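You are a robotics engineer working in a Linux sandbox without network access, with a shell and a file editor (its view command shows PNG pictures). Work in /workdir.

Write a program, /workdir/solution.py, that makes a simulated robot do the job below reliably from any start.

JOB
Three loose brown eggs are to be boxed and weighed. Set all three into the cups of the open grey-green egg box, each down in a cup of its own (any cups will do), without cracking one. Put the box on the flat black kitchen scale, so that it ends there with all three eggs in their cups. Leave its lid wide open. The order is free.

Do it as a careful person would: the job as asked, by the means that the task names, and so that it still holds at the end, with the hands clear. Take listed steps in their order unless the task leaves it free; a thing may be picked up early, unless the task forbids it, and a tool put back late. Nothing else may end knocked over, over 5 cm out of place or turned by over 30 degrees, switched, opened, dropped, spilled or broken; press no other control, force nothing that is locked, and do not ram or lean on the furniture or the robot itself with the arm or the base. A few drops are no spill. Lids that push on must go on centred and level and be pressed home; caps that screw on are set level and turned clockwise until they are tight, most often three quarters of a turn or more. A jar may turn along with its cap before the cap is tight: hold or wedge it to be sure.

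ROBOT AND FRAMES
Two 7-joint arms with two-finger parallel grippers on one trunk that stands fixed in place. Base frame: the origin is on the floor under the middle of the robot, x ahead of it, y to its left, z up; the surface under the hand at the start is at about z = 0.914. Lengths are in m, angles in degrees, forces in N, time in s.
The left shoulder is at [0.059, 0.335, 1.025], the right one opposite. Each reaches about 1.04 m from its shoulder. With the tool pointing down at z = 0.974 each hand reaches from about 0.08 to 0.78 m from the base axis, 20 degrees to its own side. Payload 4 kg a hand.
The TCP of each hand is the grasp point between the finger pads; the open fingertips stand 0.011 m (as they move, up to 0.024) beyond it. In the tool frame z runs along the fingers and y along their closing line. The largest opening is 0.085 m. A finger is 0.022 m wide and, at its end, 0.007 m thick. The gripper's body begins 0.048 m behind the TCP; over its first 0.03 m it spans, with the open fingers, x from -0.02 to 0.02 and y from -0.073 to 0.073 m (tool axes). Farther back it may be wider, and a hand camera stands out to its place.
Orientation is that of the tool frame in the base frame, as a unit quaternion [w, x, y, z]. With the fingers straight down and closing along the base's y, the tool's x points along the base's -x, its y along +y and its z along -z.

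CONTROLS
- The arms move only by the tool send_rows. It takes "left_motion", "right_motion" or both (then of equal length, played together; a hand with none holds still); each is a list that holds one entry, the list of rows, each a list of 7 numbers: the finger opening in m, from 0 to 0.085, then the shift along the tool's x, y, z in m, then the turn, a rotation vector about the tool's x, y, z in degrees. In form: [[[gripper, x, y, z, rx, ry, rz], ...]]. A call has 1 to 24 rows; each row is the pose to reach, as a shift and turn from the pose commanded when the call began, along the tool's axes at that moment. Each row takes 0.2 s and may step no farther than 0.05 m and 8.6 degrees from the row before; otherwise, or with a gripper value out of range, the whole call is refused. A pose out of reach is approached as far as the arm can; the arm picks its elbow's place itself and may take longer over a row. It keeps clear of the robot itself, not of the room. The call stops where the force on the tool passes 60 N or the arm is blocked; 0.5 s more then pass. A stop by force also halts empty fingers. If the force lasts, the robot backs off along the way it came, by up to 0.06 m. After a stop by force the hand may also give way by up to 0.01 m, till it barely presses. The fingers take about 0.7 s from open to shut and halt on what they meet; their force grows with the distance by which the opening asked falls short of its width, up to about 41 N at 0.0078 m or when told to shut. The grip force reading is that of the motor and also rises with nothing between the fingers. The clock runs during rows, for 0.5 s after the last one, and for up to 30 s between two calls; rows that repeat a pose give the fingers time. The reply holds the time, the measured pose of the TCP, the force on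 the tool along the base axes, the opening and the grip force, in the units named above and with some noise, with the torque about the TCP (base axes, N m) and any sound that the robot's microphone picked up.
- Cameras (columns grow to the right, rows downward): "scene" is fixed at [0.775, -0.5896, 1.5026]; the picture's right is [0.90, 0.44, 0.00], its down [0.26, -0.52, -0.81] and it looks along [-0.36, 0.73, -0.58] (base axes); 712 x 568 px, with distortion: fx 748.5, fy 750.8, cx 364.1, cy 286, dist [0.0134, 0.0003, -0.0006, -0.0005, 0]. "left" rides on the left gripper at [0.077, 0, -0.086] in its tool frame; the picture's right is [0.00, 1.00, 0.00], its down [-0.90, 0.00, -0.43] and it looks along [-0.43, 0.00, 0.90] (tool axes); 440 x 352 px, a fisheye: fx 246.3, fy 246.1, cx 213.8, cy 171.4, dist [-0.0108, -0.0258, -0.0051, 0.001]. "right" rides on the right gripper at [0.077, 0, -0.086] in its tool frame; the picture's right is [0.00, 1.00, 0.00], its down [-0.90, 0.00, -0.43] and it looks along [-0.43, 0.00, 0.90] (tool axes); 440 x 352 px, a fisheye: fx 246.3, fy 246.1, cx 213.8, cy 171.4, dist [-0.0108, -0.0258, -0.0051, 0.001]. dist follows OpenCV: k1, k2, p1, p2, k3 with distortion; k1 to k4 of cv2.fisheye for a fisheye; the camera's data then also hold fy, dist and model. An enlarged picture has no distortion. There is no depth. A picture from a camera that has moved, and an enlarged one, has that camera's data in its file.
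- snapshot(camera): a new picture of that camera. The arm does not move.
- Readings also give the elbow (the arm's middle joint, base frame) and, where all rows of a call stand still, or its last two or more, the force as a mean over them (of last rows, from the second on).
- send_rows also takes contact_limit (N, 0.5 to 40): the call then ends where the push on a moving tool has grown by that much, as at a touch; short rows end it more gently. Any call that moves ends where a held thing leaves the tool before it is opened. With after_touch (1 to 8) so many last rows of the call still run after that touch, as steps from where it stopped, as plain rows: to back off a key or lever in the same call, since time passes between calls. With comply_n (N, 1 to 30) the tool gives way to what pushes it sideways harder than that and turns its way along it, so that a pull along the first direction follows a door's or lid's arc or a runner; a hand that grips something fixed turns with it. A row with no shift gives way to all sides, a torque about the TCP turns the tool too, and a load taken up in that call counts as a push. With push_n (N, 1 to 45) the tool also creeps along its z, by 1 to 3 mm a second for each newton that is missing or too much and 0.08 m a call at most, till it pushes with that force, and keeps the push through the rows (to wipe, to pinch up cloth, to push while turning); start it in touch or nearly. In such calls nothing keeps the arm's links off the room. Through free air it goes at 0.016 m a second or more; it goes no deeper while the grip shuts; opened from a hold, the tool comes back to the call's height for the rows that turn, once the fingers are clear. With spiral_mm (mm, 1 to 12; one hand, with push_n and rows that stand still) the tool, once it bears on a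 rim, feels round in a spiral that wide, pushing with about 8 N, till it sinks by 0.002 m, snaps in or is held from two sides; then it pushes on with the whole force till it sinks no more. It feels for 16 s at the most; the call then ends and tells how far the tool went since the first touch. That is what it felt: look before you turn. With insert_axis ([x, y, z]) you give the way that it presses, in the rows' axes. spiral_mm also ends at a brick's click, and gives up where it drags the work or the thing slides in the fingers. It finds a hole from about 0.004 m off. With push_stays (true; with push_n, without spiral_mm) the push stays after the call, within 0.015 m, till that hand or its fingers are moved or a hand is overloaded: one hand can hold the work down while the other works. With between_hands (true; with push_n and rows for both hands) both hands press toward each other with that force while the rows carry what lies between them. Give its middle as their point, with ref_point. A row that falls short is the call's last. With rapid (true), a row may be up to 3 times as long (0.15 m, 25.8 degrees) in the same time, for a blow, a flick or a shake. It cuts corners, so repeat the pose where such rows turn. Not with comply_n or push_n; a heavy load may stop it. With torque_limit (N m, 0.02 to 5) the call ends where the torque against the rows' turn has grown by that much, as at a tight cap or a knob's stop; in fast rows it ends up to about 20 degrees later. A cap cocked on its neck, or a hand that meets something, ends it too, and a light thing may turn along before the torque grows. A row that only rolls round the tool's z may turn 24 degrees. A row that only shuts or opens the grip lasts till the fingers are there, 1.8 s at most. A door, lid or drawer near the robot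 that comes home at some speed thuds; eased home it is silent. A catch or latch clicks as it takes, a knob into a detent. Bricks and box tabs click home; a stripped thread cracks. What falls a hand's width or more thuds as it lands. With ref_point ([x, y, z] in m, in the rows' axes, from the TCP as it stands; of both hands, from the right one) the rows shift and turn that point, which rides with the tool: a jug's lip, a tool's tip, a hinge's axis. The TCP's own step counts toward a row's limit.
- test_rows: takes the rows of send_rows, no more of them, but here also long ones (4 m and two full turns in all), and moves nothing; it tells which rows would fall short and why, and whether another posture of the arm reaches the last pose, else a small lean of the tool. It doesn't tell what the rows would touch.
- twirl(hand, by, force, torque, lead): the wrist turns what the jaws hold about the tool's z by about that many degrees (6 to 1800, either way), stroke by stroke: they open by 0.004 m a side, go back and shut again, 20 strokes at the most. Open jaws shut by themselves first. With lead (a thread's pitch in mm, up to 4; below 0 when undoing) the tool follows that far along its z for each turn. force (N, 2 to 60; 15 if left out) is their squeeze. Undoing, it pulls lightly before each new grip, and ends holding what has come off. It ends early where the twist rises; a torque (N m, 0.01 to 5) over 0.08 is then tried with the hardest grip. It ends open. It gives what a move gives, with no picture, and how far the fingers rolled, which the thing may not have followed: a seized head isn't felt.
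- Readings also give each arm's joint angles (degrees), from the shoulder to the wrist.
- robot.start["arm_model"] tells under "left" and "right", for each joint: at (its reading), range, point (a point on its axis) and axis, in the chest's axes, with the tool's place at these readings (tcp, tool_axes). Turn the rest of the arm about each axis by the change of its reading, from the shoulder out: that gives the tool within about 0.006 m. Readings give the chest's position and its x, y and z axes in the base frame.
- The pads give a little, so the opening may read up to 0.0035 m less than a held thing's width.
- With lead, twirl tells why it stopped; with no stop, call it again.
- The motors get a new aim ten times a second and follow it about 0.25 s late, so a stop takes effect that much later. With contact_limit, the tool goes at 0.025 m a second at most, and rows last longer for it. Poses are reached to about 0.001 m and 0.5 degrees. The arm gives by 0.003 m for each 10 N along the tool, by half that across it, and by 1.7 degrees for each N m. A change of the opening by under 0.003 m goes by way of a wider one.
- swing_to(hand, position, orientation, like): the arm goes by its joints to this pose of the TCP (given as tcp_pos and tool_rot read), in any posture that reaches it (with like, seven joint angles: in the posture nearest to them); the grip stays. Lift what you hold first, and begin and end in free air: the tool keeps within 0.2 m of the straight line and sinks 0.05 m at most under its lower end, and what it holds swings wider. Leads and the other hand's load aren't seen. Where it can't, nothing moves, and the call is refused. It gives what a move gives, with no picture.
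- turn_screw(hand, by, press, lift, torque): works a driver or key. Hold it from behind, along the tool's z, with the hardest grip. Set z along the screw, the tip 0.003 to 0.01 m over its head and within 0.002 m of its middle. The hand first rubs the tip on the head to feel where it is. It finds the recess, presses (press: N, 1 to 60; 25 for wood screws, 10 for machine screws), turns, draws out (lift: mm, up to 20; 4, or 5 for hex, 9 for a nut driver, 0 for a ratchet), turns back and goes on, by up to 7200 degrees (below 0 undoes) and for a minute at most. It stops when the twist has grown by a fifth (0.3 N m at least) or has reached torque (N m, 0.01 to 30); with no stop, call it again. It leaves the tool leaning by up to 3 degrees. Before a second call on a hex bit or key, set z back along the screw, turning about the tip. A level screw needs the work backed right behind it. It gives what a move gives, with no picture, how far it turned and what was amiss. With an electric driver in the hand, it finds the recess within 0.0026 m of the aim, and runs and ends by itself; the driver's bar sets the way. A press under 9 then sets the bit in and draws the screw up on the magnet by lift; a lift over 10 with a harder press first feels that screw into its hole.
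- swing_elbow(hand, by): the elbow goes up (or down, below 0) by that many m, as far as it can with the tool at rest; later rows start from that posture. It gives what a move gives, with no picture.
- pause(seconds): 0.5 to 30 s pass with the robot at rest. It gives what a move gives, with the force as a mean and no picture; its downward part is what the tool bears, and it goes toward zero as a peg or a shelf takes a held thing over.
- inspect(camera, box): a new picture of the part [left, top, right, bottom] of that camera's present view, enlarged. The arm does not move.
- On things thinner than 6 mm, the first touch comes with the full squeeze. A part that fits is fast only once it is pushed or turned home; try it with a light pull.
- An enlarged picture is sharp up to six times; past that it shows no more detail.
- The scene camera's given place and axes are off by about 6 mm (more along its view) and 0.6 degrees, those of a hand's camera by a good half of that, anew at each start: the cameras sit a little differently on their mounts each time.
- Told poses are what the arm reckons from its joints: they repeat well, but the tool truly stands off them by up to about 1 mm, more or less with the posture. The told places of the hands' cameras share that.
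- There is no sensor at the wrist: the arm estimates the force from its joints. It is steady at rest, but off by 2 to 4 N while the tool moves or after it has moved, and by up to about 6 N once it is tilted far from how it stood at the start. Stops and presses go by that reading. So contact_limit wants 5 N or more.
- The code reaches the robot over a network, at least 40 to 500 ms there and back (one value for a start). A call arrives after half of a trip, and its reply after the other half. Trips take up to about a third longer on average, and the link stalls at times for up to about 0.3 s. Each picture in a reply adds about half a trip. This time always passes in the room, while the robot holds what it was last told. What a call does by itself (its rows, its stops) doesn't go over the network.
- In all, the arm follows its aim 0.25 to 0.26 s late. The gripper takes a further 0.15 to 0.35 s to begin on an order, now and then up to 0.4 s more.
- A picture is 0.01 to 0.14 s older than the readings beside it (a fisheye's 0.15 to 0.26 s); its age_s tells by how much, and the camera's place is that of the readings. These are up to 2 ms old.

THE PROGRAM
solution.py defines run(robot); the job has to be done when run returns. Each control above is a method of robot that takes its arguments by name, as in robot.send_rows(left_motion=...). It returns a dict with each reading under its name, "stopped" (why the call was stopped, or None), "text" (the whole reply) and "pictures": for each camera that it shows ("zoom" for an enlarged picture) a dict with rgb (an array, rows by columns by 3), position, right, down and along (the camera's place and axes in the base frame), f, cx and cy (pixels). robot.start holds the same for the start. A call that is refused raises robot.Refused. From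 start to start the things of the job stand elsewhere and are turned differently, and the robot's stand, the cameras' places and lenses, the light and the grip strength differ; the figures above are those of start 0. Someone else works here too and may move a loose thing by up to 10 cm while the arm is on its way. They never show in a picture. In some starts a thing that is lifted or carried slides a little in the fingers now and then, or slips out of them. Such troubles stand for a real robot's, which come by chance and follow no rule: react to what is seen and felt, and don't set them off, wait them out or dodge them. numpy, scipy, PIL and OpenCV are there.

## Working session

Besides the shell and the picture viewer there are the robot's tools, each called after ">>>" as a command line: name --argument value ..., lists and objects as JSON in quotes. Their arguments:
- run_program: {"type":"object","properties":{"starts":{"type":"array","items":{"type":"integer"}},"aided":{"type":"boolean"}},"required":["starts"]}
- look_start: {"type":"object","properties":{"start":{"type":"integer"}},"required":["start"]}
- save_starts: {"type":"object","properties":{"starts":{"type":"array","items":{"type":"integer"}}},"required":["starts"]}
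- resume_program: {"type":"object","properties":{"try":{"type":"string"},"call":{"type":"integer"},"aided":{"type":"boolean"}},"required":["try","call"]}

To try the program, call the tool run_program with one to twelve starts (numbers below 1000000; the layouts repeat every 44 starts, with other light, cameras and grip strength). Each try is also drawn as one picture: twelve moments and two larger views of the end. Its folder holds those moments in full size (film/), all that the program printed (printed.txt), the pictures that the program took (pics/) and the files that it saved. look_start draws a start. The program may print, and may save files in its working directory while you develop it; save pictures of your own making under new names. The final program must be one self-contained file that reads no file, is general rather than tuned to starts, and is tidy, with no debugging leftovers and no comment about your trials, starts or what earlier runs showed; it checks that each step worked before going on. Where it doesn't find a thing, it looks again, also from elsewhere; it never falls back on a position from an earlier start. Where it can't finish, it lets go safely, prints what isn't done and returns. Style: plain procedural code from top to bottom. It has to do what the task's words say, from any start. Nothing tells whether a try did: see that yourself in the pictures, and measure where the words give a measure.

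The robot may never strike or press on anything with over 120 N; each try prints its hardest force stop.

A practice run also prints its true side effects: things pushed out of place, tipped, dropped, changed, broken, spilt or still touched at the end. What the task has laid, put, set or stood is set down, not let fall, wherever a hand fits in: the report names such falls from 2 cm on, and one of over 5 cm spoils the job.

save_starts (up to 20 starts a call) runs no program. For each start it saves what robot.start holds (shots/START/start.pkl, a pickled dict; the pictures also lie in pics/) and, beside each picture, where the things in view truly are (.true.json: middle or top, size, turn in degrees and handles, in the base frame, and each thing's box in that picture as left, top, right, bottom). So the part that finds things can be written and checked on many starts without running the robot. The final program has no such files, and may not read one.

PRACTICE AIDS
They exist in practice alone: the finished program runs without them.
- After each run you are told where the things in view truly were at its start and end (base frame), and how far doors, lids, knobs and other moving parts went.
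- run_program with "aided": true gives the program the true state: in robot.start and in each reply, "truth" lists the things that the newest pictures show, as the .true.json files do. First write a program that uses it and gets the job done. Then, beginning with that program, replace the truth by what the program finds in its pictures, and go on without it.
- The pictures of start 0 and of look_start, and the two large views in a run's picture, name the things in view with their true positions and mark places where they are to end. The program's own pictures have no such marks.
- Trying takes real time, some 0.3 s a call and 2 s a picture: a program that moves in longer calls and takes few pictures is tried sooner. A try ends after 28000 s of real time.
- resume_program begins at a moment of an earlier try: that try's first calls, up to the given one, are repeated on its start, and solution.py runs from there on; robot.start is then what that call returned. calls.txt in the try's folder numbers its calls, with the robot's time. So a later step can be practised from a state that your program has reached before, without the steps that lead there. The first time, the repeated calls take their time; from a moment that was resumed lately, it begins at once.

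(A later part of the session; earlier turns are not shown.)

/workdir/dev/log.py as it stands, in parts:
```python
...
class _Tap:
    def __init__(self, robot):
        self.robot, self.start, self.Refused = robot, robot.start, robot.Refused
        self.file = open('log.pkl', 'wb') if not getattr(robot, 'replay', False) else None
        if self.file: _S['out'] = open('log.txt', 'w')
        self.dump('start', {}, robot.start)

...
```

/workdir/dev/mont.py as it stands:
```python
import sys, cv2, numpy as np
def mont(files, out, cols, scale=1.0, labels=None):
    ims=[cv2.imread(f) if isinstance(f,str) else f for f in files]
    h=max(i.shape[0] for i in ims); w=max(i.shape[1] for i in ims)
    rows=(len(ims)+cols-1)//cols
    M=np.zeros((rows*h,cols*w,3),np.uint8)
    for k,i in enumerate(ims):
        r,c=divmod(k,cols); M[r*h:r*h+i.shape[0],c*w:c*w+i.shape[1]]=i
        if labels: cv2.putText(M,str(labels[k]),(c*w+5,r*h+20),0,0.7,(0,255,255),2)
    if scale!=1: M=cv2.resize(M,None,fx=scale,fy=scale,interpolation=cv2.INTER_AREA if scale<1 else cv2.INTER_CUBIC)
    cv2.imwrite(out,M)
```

>>> run_program --starts '[3,15,22,27,40,16]' --aided true

```text
start 3: the program ran to its end; ended at 188 s after 127 calls; force stops 0; side effects: none; picture: runs/013_start3/film.png
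truly, at the start (base frame, m): egg middle [0.751, 0.122, 0.933], turned 151.0 degrees; egg box middle [0.498, -0.124, 0.943], turned -6.0 degrees; egg middle [0.342, -0.002, 0.941], turned -176.0 degrees; egg middle [0.492, -0.409, 0.933], turned 137.0 degrees; kitchen scale pan top [0.723, 0.23, 0.932], turned -90.0 degrees; egg box lid middle [0.509, -0.011, 0.935], turned to 150.0 degrees (shut 0.0, open 150.0); tea towel middle [0.449, 0.31, 0.917], its own corners [[0.354, 0.172, 0.915], [0.36, 0.171, 0.917], [0.36, 0.181, 0.918], [0.357, 0.183, 0.919]], 26% lying open; kitchen scale tare button middle [0.619, 0.175, 0.933], slid to -0.0 (shut 0.0, open 0.002); kitchen scale middle [0.705, 0.23, 0.923], turned -90.0 degrees
truly, at the end (base frame, m): egg middle [0.669, 0.258, 0.963], turned -77.0 degrees; egg box middle [0.716, 0.226, 0.949], turned -61.0 degrees; egg middle [0.719, 0.168, 0.963], turned -58.0 degrees; egg middle [0.738, 0.239, 0.963], turned -173.0 degrees; kitchen scale pan top [0.723, 0.23, 0.932], turned -90.0 degrees; tea towel middle [0.449, 0.31, 0.917], its own corners [[0.354, 0.172, 0.915], [0.36, 0.171, 0.917], [0.36, 0.181, 0.918], [0.357, 0.183, 0.919]], 26% lying open; kitchen scale tare button middle [0.619, 0.175, 0.933], slid to -0.0 (shut 0.0, open 0.002)
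truly, parts that move: egg box lid turns from 0 (shut) to 150 (open) degrees: 150 at the start, 150 to 150 on the way, 150 at the end; kitchen scale tare button slides from 0 (shut) to 2 (open) mm: -0 at the start, -0 to -0 on the way, -0 at the end; left cupboard door turns from 0 (shut) to 108 (open) degrees: 0 at the start, 0 to 0 on the way, 0 at the end
] gap 59.2 F 0.1 w [0.5, 0.1, 1.1]
[97 142s] grip_egg (0s) True gap 40.0 F 7.3 w [-0.4, 1.4, 0.9]
[98 144s] take_egg (0s) egg right final=False cost 0.4 grip [0.5, -0.41, 0.95, 0.0, 0.0, -149.78] place [0.45, -0.05, 0.95, 0.0, 0.0, -49.78] cup None
[100 148s] look_at_held_egg (0s) True [0.451, -0.046, 0.964] ax[0.6, -0.8, -0.2] m0.00 err[0, 2, 0] 159d in hand [0.1, 1.1, 13.5] gap 40.0 F 7.4 w [-0.6, -0.7, 0.3]
[100 148s] carry_egg (0s) ([0.449, -0.047, 0.948, 0.159, -0.201, -50.055], None) box [0.718, 0.226, 0.929] y-60 t1 m0.41 err[3, 0, -3] y1 t1
[102 150s] lower (0s) True off [-0.6, 0.1, -0.5] gap 40.0 F 7.4 w [-0.5, -0.2, 2.0]
[104 153s] set_egg_down (0s) True
[109 158s] survey (1s) True 
     scale [0.715, 0.233, 0.914] y0 m0.40 err[10, 3, 0]
     box [0.718, 0.226, 0.929] y-60 t1 m0.40 err[2, 0, -2] y1 t1
     egg [0.672, 0.258, 0.967] ax[-0.0, 0.0, -1.0] m0.86 err[2, 0, 1] 4d cup 0
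     egg [0.721, 0.168, 0.964] ax[-0.0, 0.0, -1.0] m0.84 err[2, 0, -2] 166d cup 2
     egg [0.449, -0.046, 0.935] ax[0.6, -0.7, -0.2] m0.00 err[0, 1, 1] 158d cup None
[109 158s] next_plan (0s) egg left final=True cost 2.4 grip [0.44, -0.04, 0.95, 23.47, -27.3, 130.69] place [0.73, 0.24, 0.99, 28.63, 16.3, 29.66] cup 4
[111 162s] look_at_egg (0s) [0.451, -0.048, 0.934] ax[0.6, -0.7, -0.2] m0.80 err[2, 0, 0] 157d
[113 166s] lower (0s) True off [-0.3, 0.1, -0.0] gap 59.2 F 0.1 w [-1.0, -1.1, 0.6]
[115 169s] grip_egg (0s) True gap 39.6 F 9.5 w [0.4, -0.8, 1.2]
[116 170s] take_egg (0s) egg left final=True cost 2.1 grip [0.45, -0.04, 0.94, 23.64, -27.15, 131.04] place [0.73, 0.24, 0.99, 27.64, 15.74, 29.66] cup 4
[118 174s] look_at_held_egg (0s) True [0.743, 0.238, 1.038] ax[-0.2, -0.1, -1.0] m0.00 err[1, 1, 0] 24d in hand [-0.8, -0.1, 12.7] gap 39.6 F 8.8 w [-3.6, -1.3, -1.8]
[118 174s] carry_egg (0s) ([0.732, 0.235, 0.989, 29.137, 16.497, 29.519], np.int64(4)) box [0.715, 0.226, 0.929] y-60 t1 m0.46 err[0, 0, -2] y1 t1
[120 178s] lower (0s) True off [-0.5, 0.3, 0.4] gap 39.6 F 9.4 w [-2.8, -0.2, 2.0]
[122 181s] set_egg_down (0s) True
[127 186s] survey (1s) True 
     scale [0.715, 0.231, 0.914] y1 m0.39 err[10, 1, 0]
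     box [0.716, 0.225, 0.931] y-60 t0 m0.45 err[0, -1, -1] y1 t0
     egg [0.67, 0.257, 0.969] ax[-0.0, 0.0, -1.0] m0.87 err[1, -1, 3] 5d cup 0
     egg [0.721, 0.168, 0.965] ax[-0.0, 0.0, -1.0] m0.85 err[1, 0, -1] 166d cup 2
     egg [0.74, 0.239, 0.969] ax[-0.0, 0.0, -1.0] m0.86 err[2, 0, 3] 12d cup 4
The box is on the scale with all three eggs in their cups.

start 15: the program ran to its end; ended at 252 s after 144 calls; force stops 0; side effects: none; picture: runs/013_start15/film.png
truly, at the start (base frame, m): egg middle [0.736, 0.168, 0.933], turned -95.0 degrees; egg box middle [0.719, -0.025, 0.943], turned 111.0 degrees; egg middle [0.654, 0.141, 0.941], turned 148.0 degrees; egg middle [0.426, -0.143, 0.933], turned -44.0 degrees; kitchen scale pan top [0.723, 0.28, 0.932], turned -90.0 degrees; tea towel middle [0.449, 0.36, 0.917], its own corners [[0.354, 0.222, 0.915], [0.36, 0.221, 0.917], [0.36, 0.231, 0.918], [0.357, 0.232, 0.919]], 26% lying open; kitchen scale tare button middle [0.619, 0.225, 0.933], slid to -0.0 (shut 0.0, open 0.002); egg box lid middle [0.613, -0.066, 0.935], turned to 150.0 degrees (shut 0.0, open 150.0); kitchen scale middle [0.705, 0.28, 0.923], turned -90.0 degrees; skimmer middle [0.765, -0.335, 0.923], turned 1.0 degrees
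truly, at the end (base frame, m): egg middle [0.707, 0.299, 0.963], turned -106.0 degrees; egg box middle [0.714, 0.276, 0.949], turned 15.0 degrees; egg middle [0.77, 0.265, 0.963], turned 177.0 degrees; egg middle [0.673, 0.239, 0.963], turned -143.0 degrees; kitchen scale pan top [0.723, 0.28, 0.932], turned -90.0 degrees
truly, parts that move: kitchen scale tare button slides from 0 (shut) to 2 (open) mm: -0 at the start, -0 to -0 on the way, -0 at the end; egg box lid turns from 0 (shut) to 150 (open) degrees: 150 at the start, 150 to 150 on the way, 150 at the end; dial turns from 0 (shut) to 355 (open) degrees: 0 at the start, 0 to 0 on the way, 0 at the end; tomato ketchup bottle flip lid turns from 0 (shut) to 150 (open) degrees: -0 at the start, -0 to -0 on the way, -0 at the end
e [0.452, -0.047, 0.974] ax[0.0, 0.0, -1.0] m0.00 err[0, -1, 2] 7d in hand [0.0, -0.1, 13.9] gap 40.8 F 9.7 w [-0.7, -1.7, -0.6]
[112 197s] carry_egg (0s) ([0.456, -0.041, 0.956, -24.884, -25.167, 44.944], None) box [0.719, 0.275, 0.922] y15 t1 m0.34 err[3, -1, -9] y-0 t1
[114 200s] lower (0s) True off [-0.0, 0.1, 2.2] gap 40.8 F 9.5 w [-0.8, -1.8, 1.0]
[116 203s] set_egg_down (0s) True
[116 203s] free_hand (0s) !!
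[123 208s] survey (2s) True 
     scale [0.71, 0.283, 0.914] y-1 m0.40 err[5, 3, 0]
     box [0.717, 0.278, 0.922] y14 t-0 m0.46 err[2, 2, -10] y-1 t-0
     egg [0.676, 0.242, 0.961] ax[-0.0, -0.0, -1.0] m0.87 err[3, 2, -5] 4d cup 0
     egg [0.772, 0.265, 0.96] ax[-0.0, 0.0, -1.0] m0.91 err[1, 0, -6] 168d cup 2
     egg [0.421, -0.065, 0.934] ax[0.9, 0.4, -0.2] m0.69 err[-3, -2, 0] 19d cup None
[123 208s] next_plan (0s) egg left final=True cost 2.8 grip [0.41, -0.07, 0.94, 32.04, 16.41, 207.12] place [0.66, 0.29, 0.98, 19.29, -19.77, 314.3] cup 3
[125 218s] look_at_egg (0s) [0.423, -0.064, 0.933] ax[0.9, 0.4, -0.3] m0.79 err[0, 0, 0] 19d
[128 225s] look_at_egg (0s) [0.422, -0.064, 0.934] ax[0.9, 0.4, -0.3] m0.96 err[-1, -1, 0] 18d
[130 230s] lower (0s) True off [0.1, 0.3, 0.7] gap 59.3 F 0.0 w [-0.1, -3.2, 2.6]
[132 233s] grip_egg (0s) True gap 40.8 F 9.7 w [0.3, -3.0, 2.5]
[133 234s] take_egg (1s) egg left final=True cost 1.4 grip [0.42, -0.07, 0.94, 31.97, 16.54, 27.35] place [0.71, 0.31, 0.98, 9.44, -37.03, 104.3] cup 4
[135 239s] look_at_held_egg (0s) True [0.711, 0.3, 1.033] ax[-0.0, 0.0, -1.0] m0.00 err[1, -1, 4] 4d in hand [2.4, 0.3, 11.9] gap 40.8 F 8.7 w [-0.7, -1.7, 0.7]
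[135 239s] carry_egg (0s) ([0.708, 0.304, 0.984, 6.993, -25.923, 105.096], np.int64(4)) box [0.716, 0.275, 0.924] y15 t-1 m0.53 err[1, -2, -8] y0 t-1
[137 244s]    STOP stopped in row 7 (left hand): the force on the tool changed by as much
[137 244s] drive (0s) short [-0.0, -0.001, 0.005, -0.083, -0.148, -0.391]
[137 244s] lower (0s) True off [-0.3, -0.7, 4.9] gap 40.8 F 9.1 w [-0.3, -2.1, 0.2]
[139 247s] set_egg_down (0s) True
[144 251s] survey (1s) True 
     scale [0.71, 0.283, 0.914] y-1 m0.40 err[5, 3, 0]
     box [0.716, 0.277, 0.923] y15 t0 m0.51 err[1, 1, -8] y-0 t0
     egg [0.675, 0.24, 0.961] ax[0.0, -0.0, -1.0] m0.83 err[2, 1, -5] 4d cup 0
     egg [0.771, 0.265, 0.96] ax[-0.0, 0.0, -1.0] m0.93 err[1, 0, -6] 168d cup 2
     egg [0.709, 0.301, 0.961] ax[0.0, 0.0, -1.0] m0.82 err[2, 2, -5] 13d cup 4
The box is on the scale with all three eggs in their cups.

start 22: the program ran to its end; ended at 146 s after 90 calls; force stops 0; side effects: none; picture: runs/013_start22/film.png
truly, at the start (base frame, m): egg middle [0.541, -0.118, 0.933], turned -164.0 degrees; egg box middle [0.707, -0.073, 0.943], turned -95.0 degrees; egg middle [0.58, -0.043, 0.941], turned 88.0 degrees; egg middle [0.61, -0.265, 0.933], turned -93.0 degrees; kitchen scale pan top [0.773, 0.18, 0.932], turned -90.0 degrees; tea towel middle [0.499, 0.26, 0.917], its own corners [[0.404, 0.122, 0.915], [0.41, 0.121, 0.917], [0.41, 0.131, 0.918], [0.407, 0.132, 0.919]], 26% lying open; kitchen scale tare button middle [0.669, 0.125, 0.933], slid to -0.0 (shut 0.0, open 0.002)
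truly, at the end (base frame, m): egg middle [0.741, 0.222, 0.962], turned -114.0 degrees; egg box middle [0.768, 0.171, 0.949], turned -89.0 degrees; egg middle [0.742, 0.122, 0.963], turned 103.0 degrees; egg middle [0.792, 0.122, 0.963], turned 130.0 degrees; kitchen scale pan top [0.773, 0.18, 0.932], turned -90.0 degrees; tea towel middle [0.499, 0.26, 0.917], its own corners [[0.404, 0.122, 0.915], [0.41, 0.121, 0.917], [0.41, 0.131, 0.918], [0.407, 0.132, 0.919]], 26% lying open
truly, parts that move: kitchen scale tare button slides from 0 (shut) to 2 (open) mm: -0 at the start, -0 to -0 on the way, -0 at the end; egg box lid turns from 0 (shut) to 150 (open) degrees: 150 at the start, 150 to 150 on the way, 150 at the end
off [-0.5, -0.1, -0.7] gap 60.0 F 0.1 w [0.9, -0.6, 1.2]
[59 95s] grip_egg (0s) True gap 39.5 F 8.7 w [1.3, -0.5, 0.9]
[60 96s] take_egg (0s) egg left final=True cost 1.5 grip [0.6, -0.26, 0.94, 33.76, -12.51, -20.33] place [0.79, 0.13, 0.99, 38.29, -22.24, 149.85] cup 5
[63 103s] look_at_held_egg (0s) True [0.794, 0.122, 1.038] ax[0.0, 0.0, -1.0] m0.00 err[0, -1, 2] 2d in hand [1.1, 0.2, 14.7] gap 39.5 F 8.4 w [0.3, -0.4, 0.7]
[63 103s] carry_egg (0s) ([0.783, 0.131, 0.988, 38.122, -23.257, 148.615], np.int64(5)) box [0.769, 0.175, 0.929] y-91 t-0 m0.41 err[1, 0, -3] y-1 t-0
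[65 107s] lower (0s) True off [0.1, -0.4, 0.6] gap 39.5 F 8.6 w [0.7, 1.0, 2.8]
[67 110s] set_egg_down (0s) True
[72 115s] survey (1s) True 
     scale [0.764, 0.184, 0.914] y2 m0.36 err[9, 4, 0]
     box [0.771, 0.173, 0.926] y-90 t1 m0.48 err[3, -1, -5] y0 t1
     egg [0.746, 0.223, 0.962] ax[-0.0, 0.0, -1.0] m0.90 err[4, -3, -3] 24d cup 0
     egg [0.797, 0.124, 0.963] ax[-0.0, 0.0, -1.0] m0.81 err[5, -1, -3] 7d cup 5
     egg [0.58, -0.046, 0.937] ax[-0.0, 0.0, 1.0] m0.96 err[0, -3, -1] 1d cup None
[72 115s] next_plan (0s) egg left final=True cost 2.5 grip [0.58, -0.05, 0.95, 20.0, -0.28, 179.21] place [0.74, 0.12, 0.99, 18.46, 5.09, 195.42] cup 2
[74 121s] look_at_egg (0s) [0.58, -0.043, 0.937] ax[-0.0, 0.0, 1.0] m0.97 err[0, 0, -1] 1d
[76 126s] lower (0s) True off [0.5, 0.3, 0.3] gap 60.0 F 0.0 w [1.2, -0.6, 1.6]
[78 128s] grip_egg (0s) True gap 40.5 F 11.3 w [1.2, -0.2, 1.5]
[79 130s] take_egg (0s) egg left final=True cost 2.1 grip [0.58, -0.04, 0.95, 19.87, 2.29, 188.93] place [0.74, 0.12, 0.99, 18.86, 5.2, 195.42] cup 2
[81 133s] look_at_held_egg (0s) True [0.744, 0.123, 1.033] ax[-0.0, 0.0, 1.0] m0.00 err[0, 0, -2] 1d in hand [-0.7, 0.2, 13.3] gap 40.5 F 11.4 w [-0.2, -0.5, 0.6]
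[81 133s] carry_egg (0s) ([0.742, 0.124, 0.986, 18.612, 5.475, 196.392], np.int64(2)) box [0.769, 0.175, 0.926] y-89 t1 m0.42 err[2, 1, -5] y1 t1
[83 137s] lower (0s) True off [0.0, 1.7, 3.7] gap 40.5 F 11.7 w [-0.7, 0.4, 4.7]
[85 140s] set_egg_down (0s) True
[90 144s] survey (1s) True 
     scale [0.764, 0.184, 0.914] y2 m0.36 err[9, 4, 0]
     box [0.772, 0.171, 0.924] y-88 t0 m0.48 err[4, 0, -7] y1 t0
     egg [0.746, 0.221, 0.961] ax[-0.0, 0.0, -1.0] m0.86 err[5, -1, -4] 24d cup 0
     egg [0.747, 0.122, 0.954] ax[-0.0, 0.0, 1.0] m0.72 err[5, 0, -6] 24d cup 2
     egg [0.799, 0.123, 0.961] ax[-0.0, 0.0, -1.0] m0.81 err[7, 1, -5] 6d cup 5
The box is on the scale with all three eggs in their cups.

start 27: the program ran to its end; ended at 66 s after 63 calls; force stops 0; side effects: eggs doesn't lie flat; picture: runs/013_start27/film.png
truly, at the start (base frame, m): egg middle [0.667, 0.077, 0.933], turned 76.0 degrees; egg box middle [0.754, -0.178, 0.943], turned -139.0 degrees; egg middle [0.411, -0.01, 0.941], turned 123.0 degrees; egg middle [0.63, -0.351, 0.933], turned -127.0 degrees; kitchen scale pan top [0.773, 0.23, 0.932], turned -90.0 degrees; trivet middle [0.54, 0.62, 0.923], turned -90.0 degrees; tea towel middle [0.499, 0.31, 0.917], its own corners [[0.404, 0.172, 0.915], [0.41, 0.171, 0.917], [0.41, 0.181, 0.918], [0.407, 0.183, 0.919]], 26% lying open
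truly, at the end (base frame, m): egg middle [0.667, 0.077, 0.933], turned 76.0 degrees; egg box middle [0.541, 0.029, 0.943], turned -151.0 degrees; egg middle [0.411, -0.01, 0.941], turned 123.0 degrees; egg middle [0.63, -0.351, 0.933], turned -127.0 degrees; kitchen scale pan top [0.773, 0.23, 0.932], turned -90.0 degrees; egg box lid middle [0.597, -0.07, 0.935], turned to 150.0 degrees (shut 0.0, open 150.0); kitchen scale tare button middle [0.669, 0.175, 0.933], slid to -0.0 (shut 0.0, open 0.002); tea towel middle [0.499, 0.31, 0.917], its own corners [[0.404, 0.172, 0.915], [0.41, 0.171, 0.917], [0.41, 0.181, 0.918], [0.407, 0.183, 0.919]], 26% lying open; kitchen scale middle [0.755, 0.23, 0.923], turned -90.0 degrees
truly, parts that move: kitchen scale tare button slides from 0 (shut) to 2 (open) mm: -0 at the start, -0 to -0 on the way, -0 at the end; egg box lid turns from 0 (shut) to 150 (open) degrees: 150 at the start, 150 to 150 on the way, 150 at the end; dial turns from 0 (shut) to 355 (open) degrees: 0 at the start, 0 to 0 on the way, 0 at the end
[47 38s] survey (6s) True 
     scale [0.752, 0.229, 0.914] y-0 m0.50 err[-3, -1, 0]
     box [0.752, -0.171, 0.911] y-139 t17 m0.43 err[3, 2, -5] y0 t1
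     egg [0.411, -0.01, 0.938] ax[-0.0, -0.0, 1.0] m0.98 err[0, 0, 0] 1d cup None
     egg [0.664, 0.08, 0.933] ax[0.8, -0.5, -0.2] m0.73 err[-1, 2, -1] 18d cup None
     egg [0.628, -0.347, 0.935] ax[0.7, -0.7, -0.2] m0.82 err[-1, 2, 1] 159d cup None
[47 38s] next_plan (0s) box right final=False cost 6.2 grip [0.75, -0.21, 0.95, 10.46, -11.18, -228.58] place [0.53, -0.0, 0.95, 11.0, -19.05, -240.0] cup None
[52 50s] lower (0s) True off [0.1, -0.3, -0.4] gap 28.5 F 0.1 w [-0.7, -0.5, -1.5]
[54 52s] take_box (0s) box right final=False cost 5.2 grip [0.75, -0.21, 0.95, 11.38, -11.53, -229.42] place [0.53, -0.0, 0.95, 11.0, -19.05, -240.0] cup None
     [0.751, -0.172, 0.914] y-139 t16 m0.50 err[0, 0, -41] y-0 t2 gap 18.9 F 21.3 w [-1.7, 0.1, -2.5]
[56 56s] carry_box (0s) [0.53, -0.003, 0.952, 10.202, -15.281, -240.557] [0.542, 0.034, 0.955] y-150 t6 m0.00 err[1, 1, -1] y0 t-2
[58 59s] lower (0s) True off [-0.2, -0.3, 1.3] gap 18.9 F 20.8 w [-0.6, -0.8, 0.2]
[60 62s] set_box_down (0s) True
[61 65s] drive (0s) short [0.001, -0.001, 0.045, -0.055, -0.021, -0.071]
ine 1505, in run
    _run(_Tap(robot))
    ~~~~^^^^^^^^^^^^^
  File "solution.py", line 1368, in run
    survey(job)
    ~~~~~~^^^^^
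  File "solution.py", line 1469, in g
    r = f(*a, **k)
  File "solution.py", line 579, in survey
    go_to_lookout(job, hand, lookouts[hand])
    ~~~~~~~~~~~~~^^^^^^^^^^^^^^^^^^^^^^^^^^^
  File "solution.py", line 1116, in go_to_lookout
    job['now'] = job['robot'].swing_to(hand=hand, position=list(lookout[:3]), orientation=[w, x, y, z])
                 ~~~~~~~~~~~~~~~~~~~~~^^^^^^^^^^^^^^^^^^^^^^^^^^^^^^^^^^^^^^^^^^^^^^^^^^^^^^^^^^^^^^^^^
  File "solution.py", line 1414, in call
    r = getattr(self.robot, name)(**kw)
    return self._answer()
           ~~~~~~~~~~~~^^
Refused: it found no way there; nothing moved

start 40: the program ran to its end; ended at 291 s after 161 calls; force stops 0; side effects: egg was let fall 2 cm into its place; picture: runs/013_start40/film.png
truly, at the start (base frame, m): egg middle [0.657, 0.125, 0.933], turned -115.0 degrees; egg box middle [0.793, -0.148, 0.943], turned -57.0 degrees; egg middle [0.531, -0.158, 0.941], turned -103.0 degrees; egg middle [0.479, -0.402, 0.933], turned 90.0 degrees; kitchen scale pan top [0.773, 0.23, 0.932], turned -90.0 degrees; trivet middle [0.54, 0.62, 0.923], turned -90.0 degrees; tea towel middle [0.499, 0.31, 0.917], its own corners [[0.404, 0.172, 0.915], [0.41, 0.171, 0.917], [0.41, 0.181, 0.918], [0.407, 0.182, 0.919]], 26% lying open
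truly, at the end (base frame, m): egg middle [0.792, 0.233, 0.962], turned -38.0 degrees; egg box middle [0.768, 0.227, 0.949], turned -75.0 degrees; egg middle [0.728, 0.271, 0.962], turned -71.0 degrees; egg middle [0.757, 0.174, 0.962], turned -115.0 degrees; kitchen scale pan top [0.773, 0.23, 0.932], turned -90.0 degrees; tea towel middle [0.499, 0.31, 0.917], its own corners [[0.404, 0.172, 0.915], [0.41, 0.171, 0.917], [0.41, 0.181, 0.918], [0.407, 0.182, 0.919]], 26% lying open
truly, parts that move: kitchen scale tare button slides from 0 (shut) to 2 (open) mm: -0 at the start, -0 to -0 on the way, -0 at the end; egg box lid turns from 0 (shut) to 150 (open) degrees: 150 at the start, 150 to 150 on the way, 150 at the end; dial turns from 0 (shut) to 355 (open) degrees: 0 at the start, 0 to 0 on the way, 0 at the end; tomato ketchup bottle flip lid turns from 0 (shut) to 150 (open) degrees: -0 at the start, -0 to -0 on the way, -0 at the end
 F 0.0 w [0.9, 0.6, 1.2]
[131 236s] grip_egg (0s) True gap 41.3 F 8.1 w [1.3, 1.0, 0.9]
[132 238s] take_egg (0s) egg left final=True cost 1.4 grip [0.53, -0.16, 0.95, 5.27, -8.5, -232.83] place [0.73, 0.27, 1.0, 14.87, -4.06, -195.25] cup 0
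[134 243s] look_at_held_egg (0s) True [0.736, 0.264, 1.044] ax[-0.1, 0.0, 1.0] m0.00 err[1, 0, -1] 3d in hand [-0.5, -0.5, 14.0] gap 41.3 F 8.5 w [0.0, 1.2, -0.6]
[134 243s] carry_egg (0s) ([0.732, 0.268, 0.994, 9.636, -2.513, -194.619], np.int64(0)) box [0.771, 0.227, 0.935] y-75 t-2 m0.40 err[2, 0, 1] y0 t-2
[136 247s] lower (0s) True off [0.4, -0.7, 0.4] gap 41.3 F 8.7 w [0.2, 0.7, 0.0]
[138 250s] set_egg_down (0s) True
[143 255s] survey (1s) True 
     scale [0.765, 0.227, 0.914] y1 m0.40 err[10, -3, 0]
     box [0.772, 0.224, 0.939] y-74 t-7 m0.28 err[3, -3, 2] y1 t-7
     egg [0.729, 0.267, 0.964] ax[0.1, 0.0, -1.0] m0.84 err[1, -3, -1] 166d cup 0
     egg [0.759, 0.172, 0.961] ax[-0.1, 0.0, 1.0] m0.91 err[1, -2, 2] 16d cup 2
     egg [0.66, 0.12, 0.934] ax[-0.7, 0.7, -0.2] m0.69 err[1, -3, 0] 20d cup None
[143 255s] next_plan (1s) egg left final=True cost 8.6 grip [0.66, 0.11, 0.95, 10.12, 17.25, -219.69] place [0.8, 0.19, 1.0, 41.56, -23.47, -209.46] cup 5
[145 262s] look_at_egg (0s) [0.66, 0.122, 0.934] ax[-0.7, 0.7, -0.3] m0.93 err[1, -1, 0] 20d
[147 267s] lower (0s) True off [-0.0, 0.3, 0.2] gap 60.1 F 0.1 w [1.2, 0.0, 0.4]
[149 270s] grip_egg (0s) True gap 41.3 F 8.7 w [1.1, 0.1, 2.3]
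[150 272s] take_egg (1s) egg left final=True cost 7.2 grip [0.66, 0.12, 0.95, 9.97, 17.34, -218.36] place [0.79, 0.23, 1.0, 43.97, 12.23, -164.46] cup 4
[152 275s] look_at_held_egg (0s) True [0.799, 0.232, 1.048] ax[-0.4, -0.1, -0.9] m0.00 err[0, 1, 2] 17d in hand [-0.3, -0.2, 13.8] gap 41.3 F 8.7 w [-1.2, 3.5, -0.9]
[152 275s] carry_egg (0s) ([0.79, 0.23, 0.997, 43.865, 11.416, -165.412], np.int64(4)) box [0.772, 0.226, 0.938] y-75 t-7 m0.57 err[2, -1, 1] y-0 t-7
[154 280s] lower (0s) True off [-0.4, -0.4, -0.3] gap 41.3 F 9.1 w [-0.6, 3.0, 0.6]
[156 283s] set_egg_down (0s) True
[161 289s] survey (1s) True 
     scale [0.765, 0.227, 0.914] y1 m0.40 err[10, -3, 0]
     box [0.769, 0.223, 0.939] y-76 t-4 m0.31 err[0, -4, 5] y-1 t-4
     egg [0.728, 0.267, 0.965] ax[0.1, 0.0, -1.0] m0.89 err[0, -4, 0] 163d cup 0
     egg [0.756, 0.171, 0.962] ax[-0.1, 0.0, 1.0] m0.85 err[-1, -3, 3] 19d cup 2
     egg [0.791, 0.229, 0.972] ax[0.1, 0.0, -1.0] m0.88 err[-1, -4, 7] 25d cup 4
The box is on the scale with all three eggs in their cups.

start 16: the program ran to its end; ended at 169 s after 97 calls; force stops 0; side effects: none; picture: runs/013_start16/film.png
truly, at the start (base frame, m): egg middle [0.753, 0.064, 0.933], turned 93.0 degrees; egg box middle [0.389, -0.234, 0.943], turned 43.0 degrees; egg middle [0.61, 0.139, 0.941], turned 98.0 degrees; egg middle [0.466, 0.017, 0.933], turned -113.0 degrees; kitchen scale pan top [0.723, 0.28, 0.932], turned -90.0 degrees; egg box lid middle [0.311, -0.152, 0.935], turned to 150.0 degrees (shut 0.0, open 150.0); kitchen scale tare button middle [0.619, 0.225, 0.933], slid to -0.0 (shut 0.0, open 0.002); tea towel middle [0.449, 0.36, 0.917], its own corners [[0.354, 0.222, 0.915], [0.36, 0.221, 0.917], [0.36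, 0.231, 0.918], [0.357, 0.233, 0.919]], 26% lying open; kitchen scale middle [0.705, 0.28, 0.923], turned -90.0 degrees; skimmer middle [0.765, -0.335, 0.923], turned 1.0 degrees; raw chicken nugget middle [0.65, -0.52, 0.933], turned -89.0 degrees; raw chicken nugget middle [0.692, -0.486, 0.933], turned 94.0 degrees
truly, at the end (base frame, m): egg middle [0.731, 0.337, 0.963], turned -89.0 degrees; egg box middle [0.728, 0.279, 0.949], turned -121.0 degrees; egg middle [0.75, 0.268, 0.962], turned 108.0 degrees; egg middle [0.68, 0.247, 0.963], turned 129.0 degrees; kitchen scale pan top [0.723, 0.28, 0.932], turned -90.0 degrees
truly, parts that move: egg box lid turns from 0 (shut) to 150 (open) degrees: 150 at the start, 150 to 150 on the way, 150 at the end; kitchen scale tare button slides from 0 (shut) to 2 (open) mm: -0 at the start, -0 to -0 on the way, -0 at the end; tomato ketchup bottle flip lid turns from 0 (shut) to 150 (open) degrees: -0 at the start, -0 to -0 on the way, -0 at the end; dial turns from 0 (shut) to 355 (open) degrees: 0 at the start, 0 to 0 on the way, 0 at the end
 gap 59.2 F 0.1 w [-0.6, -2.1, 1.8]
[64 113s] grip_egg (0s) True gap 40.8 F 12.4 w [0.0, -2.2, 1.8]
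[65 114s] take_egg (0s) egg left final=True cost 1.1 grip [0.74, 0.07, 0.95, 27.14, -6.87, -14.2] place [0.73, 0.34, 0.99, 22.96, -38.47, 120.83] cup 0
[68 120s] look_at_held_egg (0s) True [0.733, 0.333, 1.036] ax[-0.0, 0.0, -1.0] m0.00 err[0, 0, 2] 1d in hand [0.4, -1.1, 13.2] gap 40.4 F 11.7 w [-2.4, -3.7, 1.1]
[68 120s] carry_egg (0s) ([0.724, 0.34, 0.987, 23.374, -40.408, 120.047], np.int64(0)) box [0.727, 0.276, 0.928] y-120 t-0 m0.54 err[1, 0, -4] y0 t-0
[70 125s] lower (0s) True off [0.2, -0.3, 0.9] gap 40.4 F 12.0 w [-1.6, -3.2, 4.4]
[72 128s] set_egg_down (0s) True
[79 136s] survey (1s) True 
     scale [0.714, 0.28, 0.914] y0 m0.38 err[9, 0, 0]
     box [0.73, 0.279, 0.928] y-120 t-1 m0.42 err[2, 0, -5] y1 t-1
     egg [0.734, 0.337, 0.962] ax[0.0, -0.0, -1.0] m0.72 err[3, 0, -4] 6d cup 0
     egg [0.683, 0.248, 0.964] ax[0.0, 0.0, -1.0] m0.88 err[2, 1, -2] 8d cup 2
     egg [0.61, 0.137, 0.938] ax[-0.0, 0.0, 1.0] m0.94 err[0, -2, 0] 1d cup None
[79 136s] next_plan (0s) egg left final=True cost 1.7 grip [0.61, 0.14, 0.95, 17.23, -10.15, 148.9] place [0.75, 0.27, 0.99, 16.63, -9.72, 149.69] cup 4
[81 142s] look_at_egg (0s) [0.61, 0.139, 0.937] ax[-0.0, -0.0, 1.0] m0.96 err[0, 0, -1] 1d
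[83 147s] lower (0s) True off [-0.3, 0.2, 0.3] gap 59.2 F 0.0 w [0.0, -1.4, 0.8]
[85 150s] grip_egg (0s) True gap 40.8 F 12.6 w [-1.0, -2.0, 1.2]
[86 151s] take_egg (0s) egg left final=True cost 1.5 grip [0.61, 0.14, 0.95, 16.64, -11.1, 144.92] place [0.75, 0.27, 0.99, 17.51, -10.23, 149.69] cup 4
[88 154s] look_at_held_egg (0s) True [0.752, 0.266, 1.035] ax[-0.0, 0.0, 1.0] m0.00 err[0, 0, -1] 2d in hand [0.2, -0.1, 13.2] gap 40.8 F 11.9 w [-1.3, -1.4, 0.0]
[88 154s] carry_egg (0s) ([0.747, 0.268, 0.991, 16.601, -9.813, 149.412], np.int64(4)) box [0.729, 0.278, 0.931] y-121 t-3 m0.72 err[0, 0, -3] y0 t-3
[90 158s] lower (0s) True off [-0.6, -0.8, -0.4] gap 40.8 F 12.2 w [-0.6, -1.5, 0.9]
[92 162s] set_egg_down (0s) True
[97 166s] survey (1s) True 
     scale [0.713, 0.278, 0.914] y-0 m0.45 err[8, -2, 0]
     box [0.728, 0.277, 0.931] y-120 t-1 m0.45 err[0, -2, -2] y1 t-1
     egg [0.733, 0.335, 0.966] ax[0.0, -0.0, -1.0] m0.78 err[2, -2, 0] 6d cup 0
     egg [0.682, 0.246, 0.966] ax[-0.0, 0.0, -1.0] m0.88 err[2, -1, 0] 8d cup 2
     egg [0.749, 0.267, 0.966] ax[0.0, -0.0, -1.0] m0.88 err[-1, -2, 1] 160d cup 4
The box is on the scale with all three eggs in their cups.
```

```bash
cd /workdir/dev; sed -i "s/not getattr(robot, 'replay', False)/type(robot).__name__ != 'Replay'/" log.py; cd /workdir/runs; grep -v "^     egg\|^     scale" 013_start15/printed.txt | cut -c1-190 | sed -n 1,75p
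```

```text
[16 13s] survey (2s) True 
     box [0.723, -0.025, 0.914] y111 t14 m0.46 err[-1, -2, -3] y0 t-2
[16 13s] next_plan (0s) box left final=True cost 5.1 grip [0.68, -0.01, 0.95, 20.91, 8.19, 21.12] place [0.73, 0.31, 0.97, 4.66, -17.39, 285.0] cup None
[21 30s] lower (0s) True off [0.2, -0.4, -0.3] gap 28.3 F 0.1 w [-0.3, -3.1, -0.1]
[23 32s] take_box (0s) box left final=True cost 4.3 grip [0.68, -0.01, 0.96, 20.92, 8.41, 21.04] place [0.73, 0.31, 0.97, 4.66, -17.39, 285.0] cup None
     [0.724, -0.023, 0.915] y111 t15 m0.50 err[-1, 1, -42] y0 t-1 gap 17.9 F 22.6 w [1.4, -4.6, 2.5]
[26 41s] carry_box (0s) [0.732, 0.313, 0.972, 4.434, -17.44, 284.756] [0.719, 0.274, 0.973] y15 t10 m0.00 err[1, 1, 12] y0 t7
[28 45s]    STOP stopped in row 4 (left hand): the force on the tool changed by as much
[28 45s] drive (0s) short [-0.001, -0.0, 0.007, 0.06, 0.134, -0.283]
[28 45s] lower (0s) True off [-0.6, -0.3, 7.3] gap 14.0 F 22.6 w [-0.5, -1.4, 1.6]
[30 48s] set_box_down (0s) True
[35 54s] survey (1s) True 
     box [0.716, 0.274, 0.928] y14 t17 m0.41 err[0, -1, -6] y-0 t1
[35 54s] next_plan (0s) egg left final=True cost 2.1 grip [0.41, -0.15, 0.94, 30.08, 19.78, 33.32] place [0.67, 0.23, 0.99, 22.51, 37.45, 238.99] cup 0
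[37 61s] look_at_egg (0s) [0.422, -0.146, 0.933] ax[0.8, 0.5, -0.2] m0.95 err[-1, -1, 0] 155d
[39 66s] lower (0s) True off [0.0, 0.3, -0.0] gap 59.3 F 0.1 w [0.9, -2.7, 2.6]
[41 68s] grip_egg (0s) True gap 40.3 F 8.6 w [1.2, -2.6, 2.3]
[42 69s] take_egg (0s) egg left final=True cost 1.6 grip [0.42, -0.15, 0.94, 30.68, 18.83, 31.54] place [0.67, 0.23, 0.99, 21.48, 35.73, 238.99] cup 0
[45 77s] look_at_held_egg (0s) True [0.672, 0.239, 1.038] ax[-0.0, -0.0, -1.0] m0.00 err[0, 1, 1] 2d in hand [0.9, -0.6, 13.2] gap 40.0 F 6.9 w [2.3, -2.0, 0.8]
[45 77s] carry_egg (0s) ([0.67, 0.229, 0.99, 21.689, 36.689, 239.41], np.int64(0)) box [0.716, 0.274, 0.931] y14 t15 m0.42 err[1, -1, -3] y0 t-1
[47 81s] lower (0s) True off [-0.6, -1.0, 0.1] gap 40.0 F 6.5 w [0.8, -1.9, 0.1]
[49 84s] set_egg_down (0s) True
[54 89s] survey (1s) True 
     box [0.716, 0.274, 0.926] y14 t1 m0.40 err[1, -1, -6] y0 t1
[54 89s] next_plan (1s) egg left final=True cost 1.7 grip [0.65, 0.14, 0.95, 14.77, -13.49, 133.11] place [0.77, 0.26, 0.99, 18.5, -5.15, 164.44] cup 2
[56 94s] look_at_egg (0s) [0.654, 0.141, 0.937] ax[-0.0, -0.0, 1.0] m0.97 err[0, -1, -1] 1d
[58 99s] lower (0s) True off [0.4, 0.5, 0.2] gap 60.1 F 0.1 w [1.8, -2.3, 0.7]
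[60 102s] grip_egg (0s) True gap 40.3 F 8.5 w [1.4, -2.2, 0.9]
[61 103s] take_egg (0s) egg left final=True cost 1.4 grip [0.65, 0.14, 0.95, 14.98, -13.25, 135.83] place [0.77, 0.26, 0.99, 17.24, -10.18, 149.44] cup 2
[63 106s] look_at_held_egg (0s) True [0.771, 0.262, 1.03] ax[0.1, 0.0, 1.0] m0.00 err[1, -1, 0] 4d in hand [-0.6, -0.4, 15.5] gap 39.5 F 9.1 w [-0.8, -1.5, 0.2]
[63 106s] carry_egg (0s) ([0.765, 0.267, 0.987, 20.199, -11.675, 149.972], np.int64(2)) box [0.715, 0.275, 0.927] y15 t0 m0.53 err[0, 0, -5] y1 t0
[65 110s] lower (0s) True off [0.1, 0.1, 2.0] gap 39.5 F 8.4 w [1.7, -1.0, 4.7]
[67 113s] set_egg_down (0s) True
[72 117s] survey (1s) True 
     box [0.717, 0.276, 0.923] y14 t0 m0.45 err[1, 1, -9] y-1 t0
[72 117s] next_plan (1s) egg left final=False cost 5.8 grip [0.73, 0.16, 0.95, 17.73, 9.26, -16.56] place [0.43, 0.07, 0.95, -19.83, -2.64, 143.44] cup None
[75 127s] look_at_egg (0s) [0.74, 0.167, 0.934] ax[-0.9, 0.4, -0.2] m0.79 err[1, 0, 0] 16d
[78 134s] look_at_egg (0s) [0.74, 0.167, 0.934] ax[-0.9, 0.4, -0.3] m0.90 err[1, 0, 0] 17d
[80 139s] lower (0s) True off [-0.1, 0.4, 0.2] gap 55.1 F 0.0 w [1.4, -3.4, 0.9]
[82 142s] grip_egg (0s) True gap 40.8 F 9.4 w [0.8, -1.8, 1.0]
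[83 143s] take_egg (1s) egg left final=False cost 5.1 grip [0.74, 0.16, 0.95, 15.78, 12.29, 161.66] place [0.45, 0.05, 0.95, -15.78, -12.29, -18.34] cup None
[86 150s] look_at_held_egg (0s) True [0.45, 0.043, 0.964] ax[0.9, -0.3, -0.3] m0.00 err[-1, -1, -1] 15d in hand [-0.0, 0.1, 17.1] gap 40.0 F 8.8 w [0.1, -2.3, 0.2]
[86 150s] carry_egg (0s) ([0.454, 0.047, 0.952, -15.574, -11.8, -18.562], None) box [0.717, 0.276, 0.923] y14 t0 m0.45 err[1, 1, -9] y-1 t0
[88 153s] lower (0s) True off [0.3, 0.0, 0.4] gap 40.0 F 7.9 w [0.1, -1.2, -1.6]
[90 156s] set_egg_down (0s) True
[96 163s] survey (1s) True 
     box [0.718, 0.277, 0.922] y14 t0 m0.48 err[2, 2, -10] y-1 t0
[96 163s] next_plan (0s) egg left final=True cost 2.3 grip [0.44, 0.05, 0.95, 33.57, -13.01, -21.19] place [0.71, 0.31, 0.98, 8.84, -35.34, 104.05] cup 4
[99 172s] look_at_egg (0s) [0.45, 0.051, 0.935] ax[0.9, -0.4, -0.3] m0.93 err[-2, 0, 1] 17d
[101 176s] lower (0s) True off [0.1, 0.4, -0.2] gap 59.3 F 0.1 w [-0.6, -2.3, 1.2]
[103 179s] grip_egg (0s) True gap 40.8 F 9.6 w [-0.3, -2.3, 1.3]
[104 180s] take_egg (0s) egg left final=True cost 1.6 grip [0.44, 0.05, 0.95, 33.23, -13.85, -22.63] place [0.71, 0.31, 0.98, 8.61, -34.42, 104.05] cup 4
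[106 185s] look_at_held_egg (0s) True [0.712, 0.3, 1.032] ax[-0.0, -0.0, -1.0] m0.00 err[0, -1, 4] 6d in hand [1.4, -0.1, 12.9] gap 40.8 F 9.6 w [-2.1, -1.5, -1.1]
[106 185s] carry_egg (0s) ([0.71, 0.308, 0.982, 9.118, -34.285, 104.893], np.int64(4)) box [0.719, 0.275, 0.922] y15 t1 m0.34 err[2, 0, -9] y-0 t1
[108 189s]    STOP stopped in row 7 (left hand): the force on the tool changed by as much
[108 189s] drive (0s) short [-0.001, 0.001, 0.007, 0.29, -0.11, 0.043]
[109 191s]    STOP stopped in row 3 (left hand): the force on the tool changed by as much
[109 191s] drive (0s) short [-0.003, 0.001, 0.007, 0.195, 0.142, 0.116]
[109 191s] lower (0s) False off [-2.8, 1.5, 7.4] gap 40.8 F 9.1 w [1.0, -1.6, 2.3]
[109 191s] set_egg_down (0s) False
[112 197s] look_at_held_egg (0s) True [0.452, -0.047, 0.974] ax[0.0, 0.0, -1.0] m0.00 err[0, -1, 2] 7d in hand [0.0, -0.1, 13.9] gap 40.8 F 9.7 w [-0.7, -1.7, -0.6]
[112 197s] carry_egg (0s) ([0.456, -0.041, 0.956, -24.884, -25.167, 44.944], None) box [0.719, 0.275, 0.922] y15 t1 m0.34 err[3, -1, -9] y-0 t1
[114 200s] lower (0s) True off [-0.0, 0.1, 2.2] gap 40.8 F 9.5 w [-0.8, -1.8, 1.0]
[116 203s] set_egg_down (0s) True
[116 203s] free_hand (0s) !!
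[123 208s] survey (2s) True 
     box [0.717, 0.278, 0.922] y14 t-0 m0.46 err[2, 2, -10] y-1 t-0
[123 208s] next_plan (0s) egg left final=True cost 2.8 grip [0.41, -0.07, 0.94, 32.04, 16.41, 207.12] place [0.66, 0.29, 0.98, 19.29, -19.77, 314.3] cup 3
[125 218s] look_at_egg (0s) [0.423, -0.064, 0.933] ax[0.9, 0.4, -0.3] m0.79 err[0, 0, 0] 19d
[128 225s] look_at_egg (0s) [0.422, -0.064, 0.934] ax[0.9, 0.4, -0.3] m0.96 err[-1, -1, 0] 18d
[130 230s] lower (0s) True off [0.1, 0.3, 0.7] gap 59.3 F 0.0 w [-0.1, -3.2, 2.6]
[132 233s] grip_egg (0s) True gap 40.8 F 9.7 w [0.3, -3.0, 2.5]
[133 234s] take_egg (1s) egg left final=True cost 1.4 grip [0.42, -0.07, 0.94, 31.97, 16.54, 27.35] place [0.71, 0.31, 0.98, 9.44, -37.03, 104.3] cup 4
[135 239s] look_at_held_egg (0s) True [0.711, 0.3, 1.033] ax[-0.0, 0.0, -1.0] m0.00 err[1, -1, 4] 4d in hand [2.4, 0.3, 11.9] gap 40.8 F 8.7 w [-0.7, -1.7, 0.7]
[135 239s] carry_egg (0s) ([0.708, 0.304, 0.984, 6.993, -25.923, 105.096], np.int64(4)) box [0.716, 0.275, 0.924] y15 t-1 m0.53 err[1, -2, -8] y0 t-1
```

```bash
cd /workdir/runs; for s in 3 22 40 16; do echo == $s; grep -n "False\|STOP\|!!\|None$\|) None" 013_start$s/printed.txt | grep -v "cup None\|final=False" | cut -c1-170; grep next_plan 013_start$s/printed.txt | cut -c1-62; done; sed -n 1,22p 013_start40/printed.txt | cut -c1-180; cat 013_start27/calls.txt | tr '\n' ';' | cut -c1-1200
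```

```text
== 3
57:[84 124s]    STOP stopped in row 8 (left hand): the force on the tool changed by as much
[16 13s] next_plan (0s) egg left final=False cost 4.2 grip [0.
[34 41s] next_plan (0s) box left final=True cost 1.4 grip [0.5
[52 68s] next_plan (0s) egg left final=True cost 1.4 grip [0.5
[72 100s] next_plan (0s) egg left final=True cost 2.1 grip [0.
[91 130s] next_plan (1s) egg right final=False cost 0.9 grip [
[109 158s] next_plan (0s) egg left final=True cost 2.4 grip [0
== 22
[16 13s] next_plan (0s) box left final=True cost 5.9 grip [0.6
[34 47s] next_plan (0s) egg left final=True cost 4.5 grip [0.5
[52 78s] next_plan (0s) egg left final=True cost 2.3 grip [0.6
[72 115s] next_plan (0s) egg left final=True cost 2.5 grip [0.
== 40
12:[24 38s] carry_box (0s) None [0.786, -0.153, 1.017] y-57 t18 m0.00 err[-1, 0, -1] y-0 t3
15:[26 41s] carry_box (0s) None [0.783, -0.154, 1.034] y-57 t17 m0.00 err[-1, 0, -1] y-0 t3
16:[28 50s]    STOP stopped in row 14 (right hand): the force on the tool changed by as mu
18:[29 52s]    STOP stopped in row 3 (right hand): the force on the tool changed by as muc
20:[29 52s] lower (0s) False off [0.1, -0.1, 16.0] gap 17.2 F 20.9 w [-0.3, 2.1, 2.1]
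21:[31 55s] free_hand (0s) !!
30:[42 73s] take_box (0s) None
32:[44 77s] free_hand (0s) !!
44:[57 99s] carry_box (0s) None [0.775, -0.103, 1.001] y-75 t18 m0.00 err[1, 0, 0] y1 t2
47:[59 102s] carry_box (0s) None [0.771, -0.103, 1.02] y-75 t17 m0.00 err[0, 0, 0] y1 t2
48:[61 110s]    STOP stopped in row 11 (right hand): the force on the tool changed by as mu
50:[62 112s]    STOP stopped in row 3 (right hand): the force on the tool changed by as muc
52:[62 112s] lower (0s) False off [0.1, -0.2, 30.2] gap 17.5 F 20.0 w [0.3, 0.7, 1.5]
53:[64 115s] free_hand (0s) !!
[16 15s] next_plan (0s) box right final=False cost 6.6 grip [0
[36 60s] next_plan (0s) box right final=False cost 6.4 grip [0
[49 82s] next_plan (0s) box right final=False cost 6.2 grip [0
[69 120s] next_plan (0s) box right final=False cost 6.1 grip [
[88 154s] next_plan (0s) box left final=True cost 2.1 grip [0.
[106 184s] next_plan (0s) egg left final=True cost 6.8 grip [0
[125 221s] next_plan (1s) egg left final=True cost 1.8 grip [0
[143 255s] next_plan (1s) egg left final=True cost 8.6 grip [0
== 16
[16 14s] next_plan (0s) box left final=True cost 1.9 grip [0.3
[35 54s] next_plan (0s) egg left final=True cost 2.2 grip [0.4
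[57 96s] next_plan (0s) egg left final=True cost 2.1 grip [0.7
[79 136s] next_plan (0s) egg left final=True cost 1.7 grip [0.
[16 15s] survey (3s) True 
     scale [0.754, 0.227, 0.914] y0 m0.49 err[-1, -2, 0]
     box [0.79, -0.155, 0.914] y-58 t17 m0.45 err[2, -3, -1] y-1 t1
     egg [0.66, 0.12, 0.934] ax[-0.7, 0.7, -0.2] m0.69 err[1, -3, 0] 20d cup None
     egg [0.532, -0.161, 0.939] ax[-0.0, -0.0, 1.0] m0.96 err[1, -3, 1] 1d cup None
     egg [0.484, -0.406, 0.936] ax[-1.0, 0.3, -0.1] m0.64 err[2, -3, 2] 160d cup None
[16 15s] next_plan (0s) box right final=False cost 6.6 grip [0.76, -0.14, 0.97, 13.16, 7.54, -147.46] place [0.5, 0.11, 0.95, 22.63, -22.63, -225.0] cup None
[21 32s] lower (0s) True off [1.2, -0.9, 0.1] gap 28.5 F 0.1 w [0.5, 0.1, 0.6]
[23 36s] take_box (0s) box right final=False cost 6.3 grip [0.76, -0.14, 0.97, 12.28, 7.03, -147.1] place [0.5, 0.11, 0.95, 22.63, -22.63, -225.0] cup None
     [0.787, -0.152, 0.913] y-57 t18 m0.50 err[-2, 1, -41] y-0 t3 gap 17.9 F 20.8 w [-0.4, 0.8, -1.6]
[24 38s] drive (0s) short [0.263, -0.254, 0.083, -9.764, 29.39, 77.668]
[24 38s] carry_box (0s) None [0.786, -0.153, 1.017] y-57 t18 m0.00 err[-1, 0, -1] y-0 t3
[25 39s] drive (0s) short [-0.002, -0.0, -0.021, 0.425, 0.237, -0.078]
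[26 41s] drive (0s) short [0.26, -0.255, 0.099, -8.481, 30.389, 77.92]
[26 41s] carry_box (0s) None [0.783, -0.154, 1.034] y-57 t17 m0.00 err[-1, 0, -1] y-0 t3
[28 50s]    STOP stopped in row 14 (right hand): the force on the tool changed by as mu
[28 50s] drive (0s) short [0.0, 0.0, 0.016, -0.043, 0.122, 0.111]
[29 52s]    STOP stopped in row 3 (right hand): the force on the tool changed by as muc
[29 52s] drive (0s) short [0.0, -0.0, 0.016, -0.043, 0.122, 0.111]
[29 52s] lower (0s) False off [0.1, -0.1, 16.0] gap 17.2 F 20.9 w [-0.3, 2.1, 2.1]
[31 55s] free_hand (0s) !!
[36 60s] survey (1s) True 
1 5.2 s send_rows;2 7.6 s send_rows;3 12.7 s send_rows;4 14.4 s send_rows;5 14.6 s snapshot;6 14.8 s inspect;7 15.1 s snapshot;8 15.4 s inspect;9 16.4 s inspect;10 16.6 s inspect;11 17.8 s inspect;12 18.0 s inspect;13 18.5 s inspect;14 18.8 s inspect;15 19.2 s inspect;16 19.5 s inspect;17 19.9 s inspect;18 20.2 s inspect;19 20.7 s inspect;20 20.9 s inspect;21 21.4 s inspect;22 21.7 s inspect;23 22.1 s inspect;24 22.4 s inspect;25 22.8 s inspect;26 23.1 s inspect;27 25.7 s send_rows;28 28.0 s send_rows;29 28.1 s snapshot;30 28.4 s snapshot;31 28.9 s inspect;32 29.2 s inspect;33 30.0 s inspect;34 30.3 s inspect;35 30.7 s inspect;36 31.1 s inspect;37 31.4 s inspect;38 31.7 s inspect;39 32.1 s inspect;40 34.8 s send_rows;41 37.8 s send_rows;42 38.0 s snapshot;43 38.2 s snapshot;44 38.7 s inspect;45 39.4 s inspect;46 39.7 s inspect;47 40.1 s inspect;48 44.0 s send_rows;49 44.1 s snapshot;50 45.7 s send_rows;51 47.0 s send_rows;52 49.5 s send_rows;53 50.7 s send_rows;54 52.2 s send_rows;55 55.7 s send_rows;56 55.8 s snapshot;57 57.5 s send_rows;58 59.0 s send_rows;59 60.3 s send_rows;60 62.1 s send_rows;61 64.7 s send_rows;62 65.5 s send_rows;
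```

```bash
cd /workdir/runs/013_start27; python - <<'E'
import sys,cv2,glob
sys.path.insert(0,'/workdir/dev')
from mont import mont
fs=sorted(glob.glob('pics/*.png'))
fs=[f for f in fs if not f.startswith('pics/000')]
ims=[cv2.resize(cv2.imread(f),(250,200)) for f in fs[:36]]
mont(ims,'/workdir/dev/a.png',6,labels=[f[5:8] for f in fs])
E
```

```text
(no output)
```

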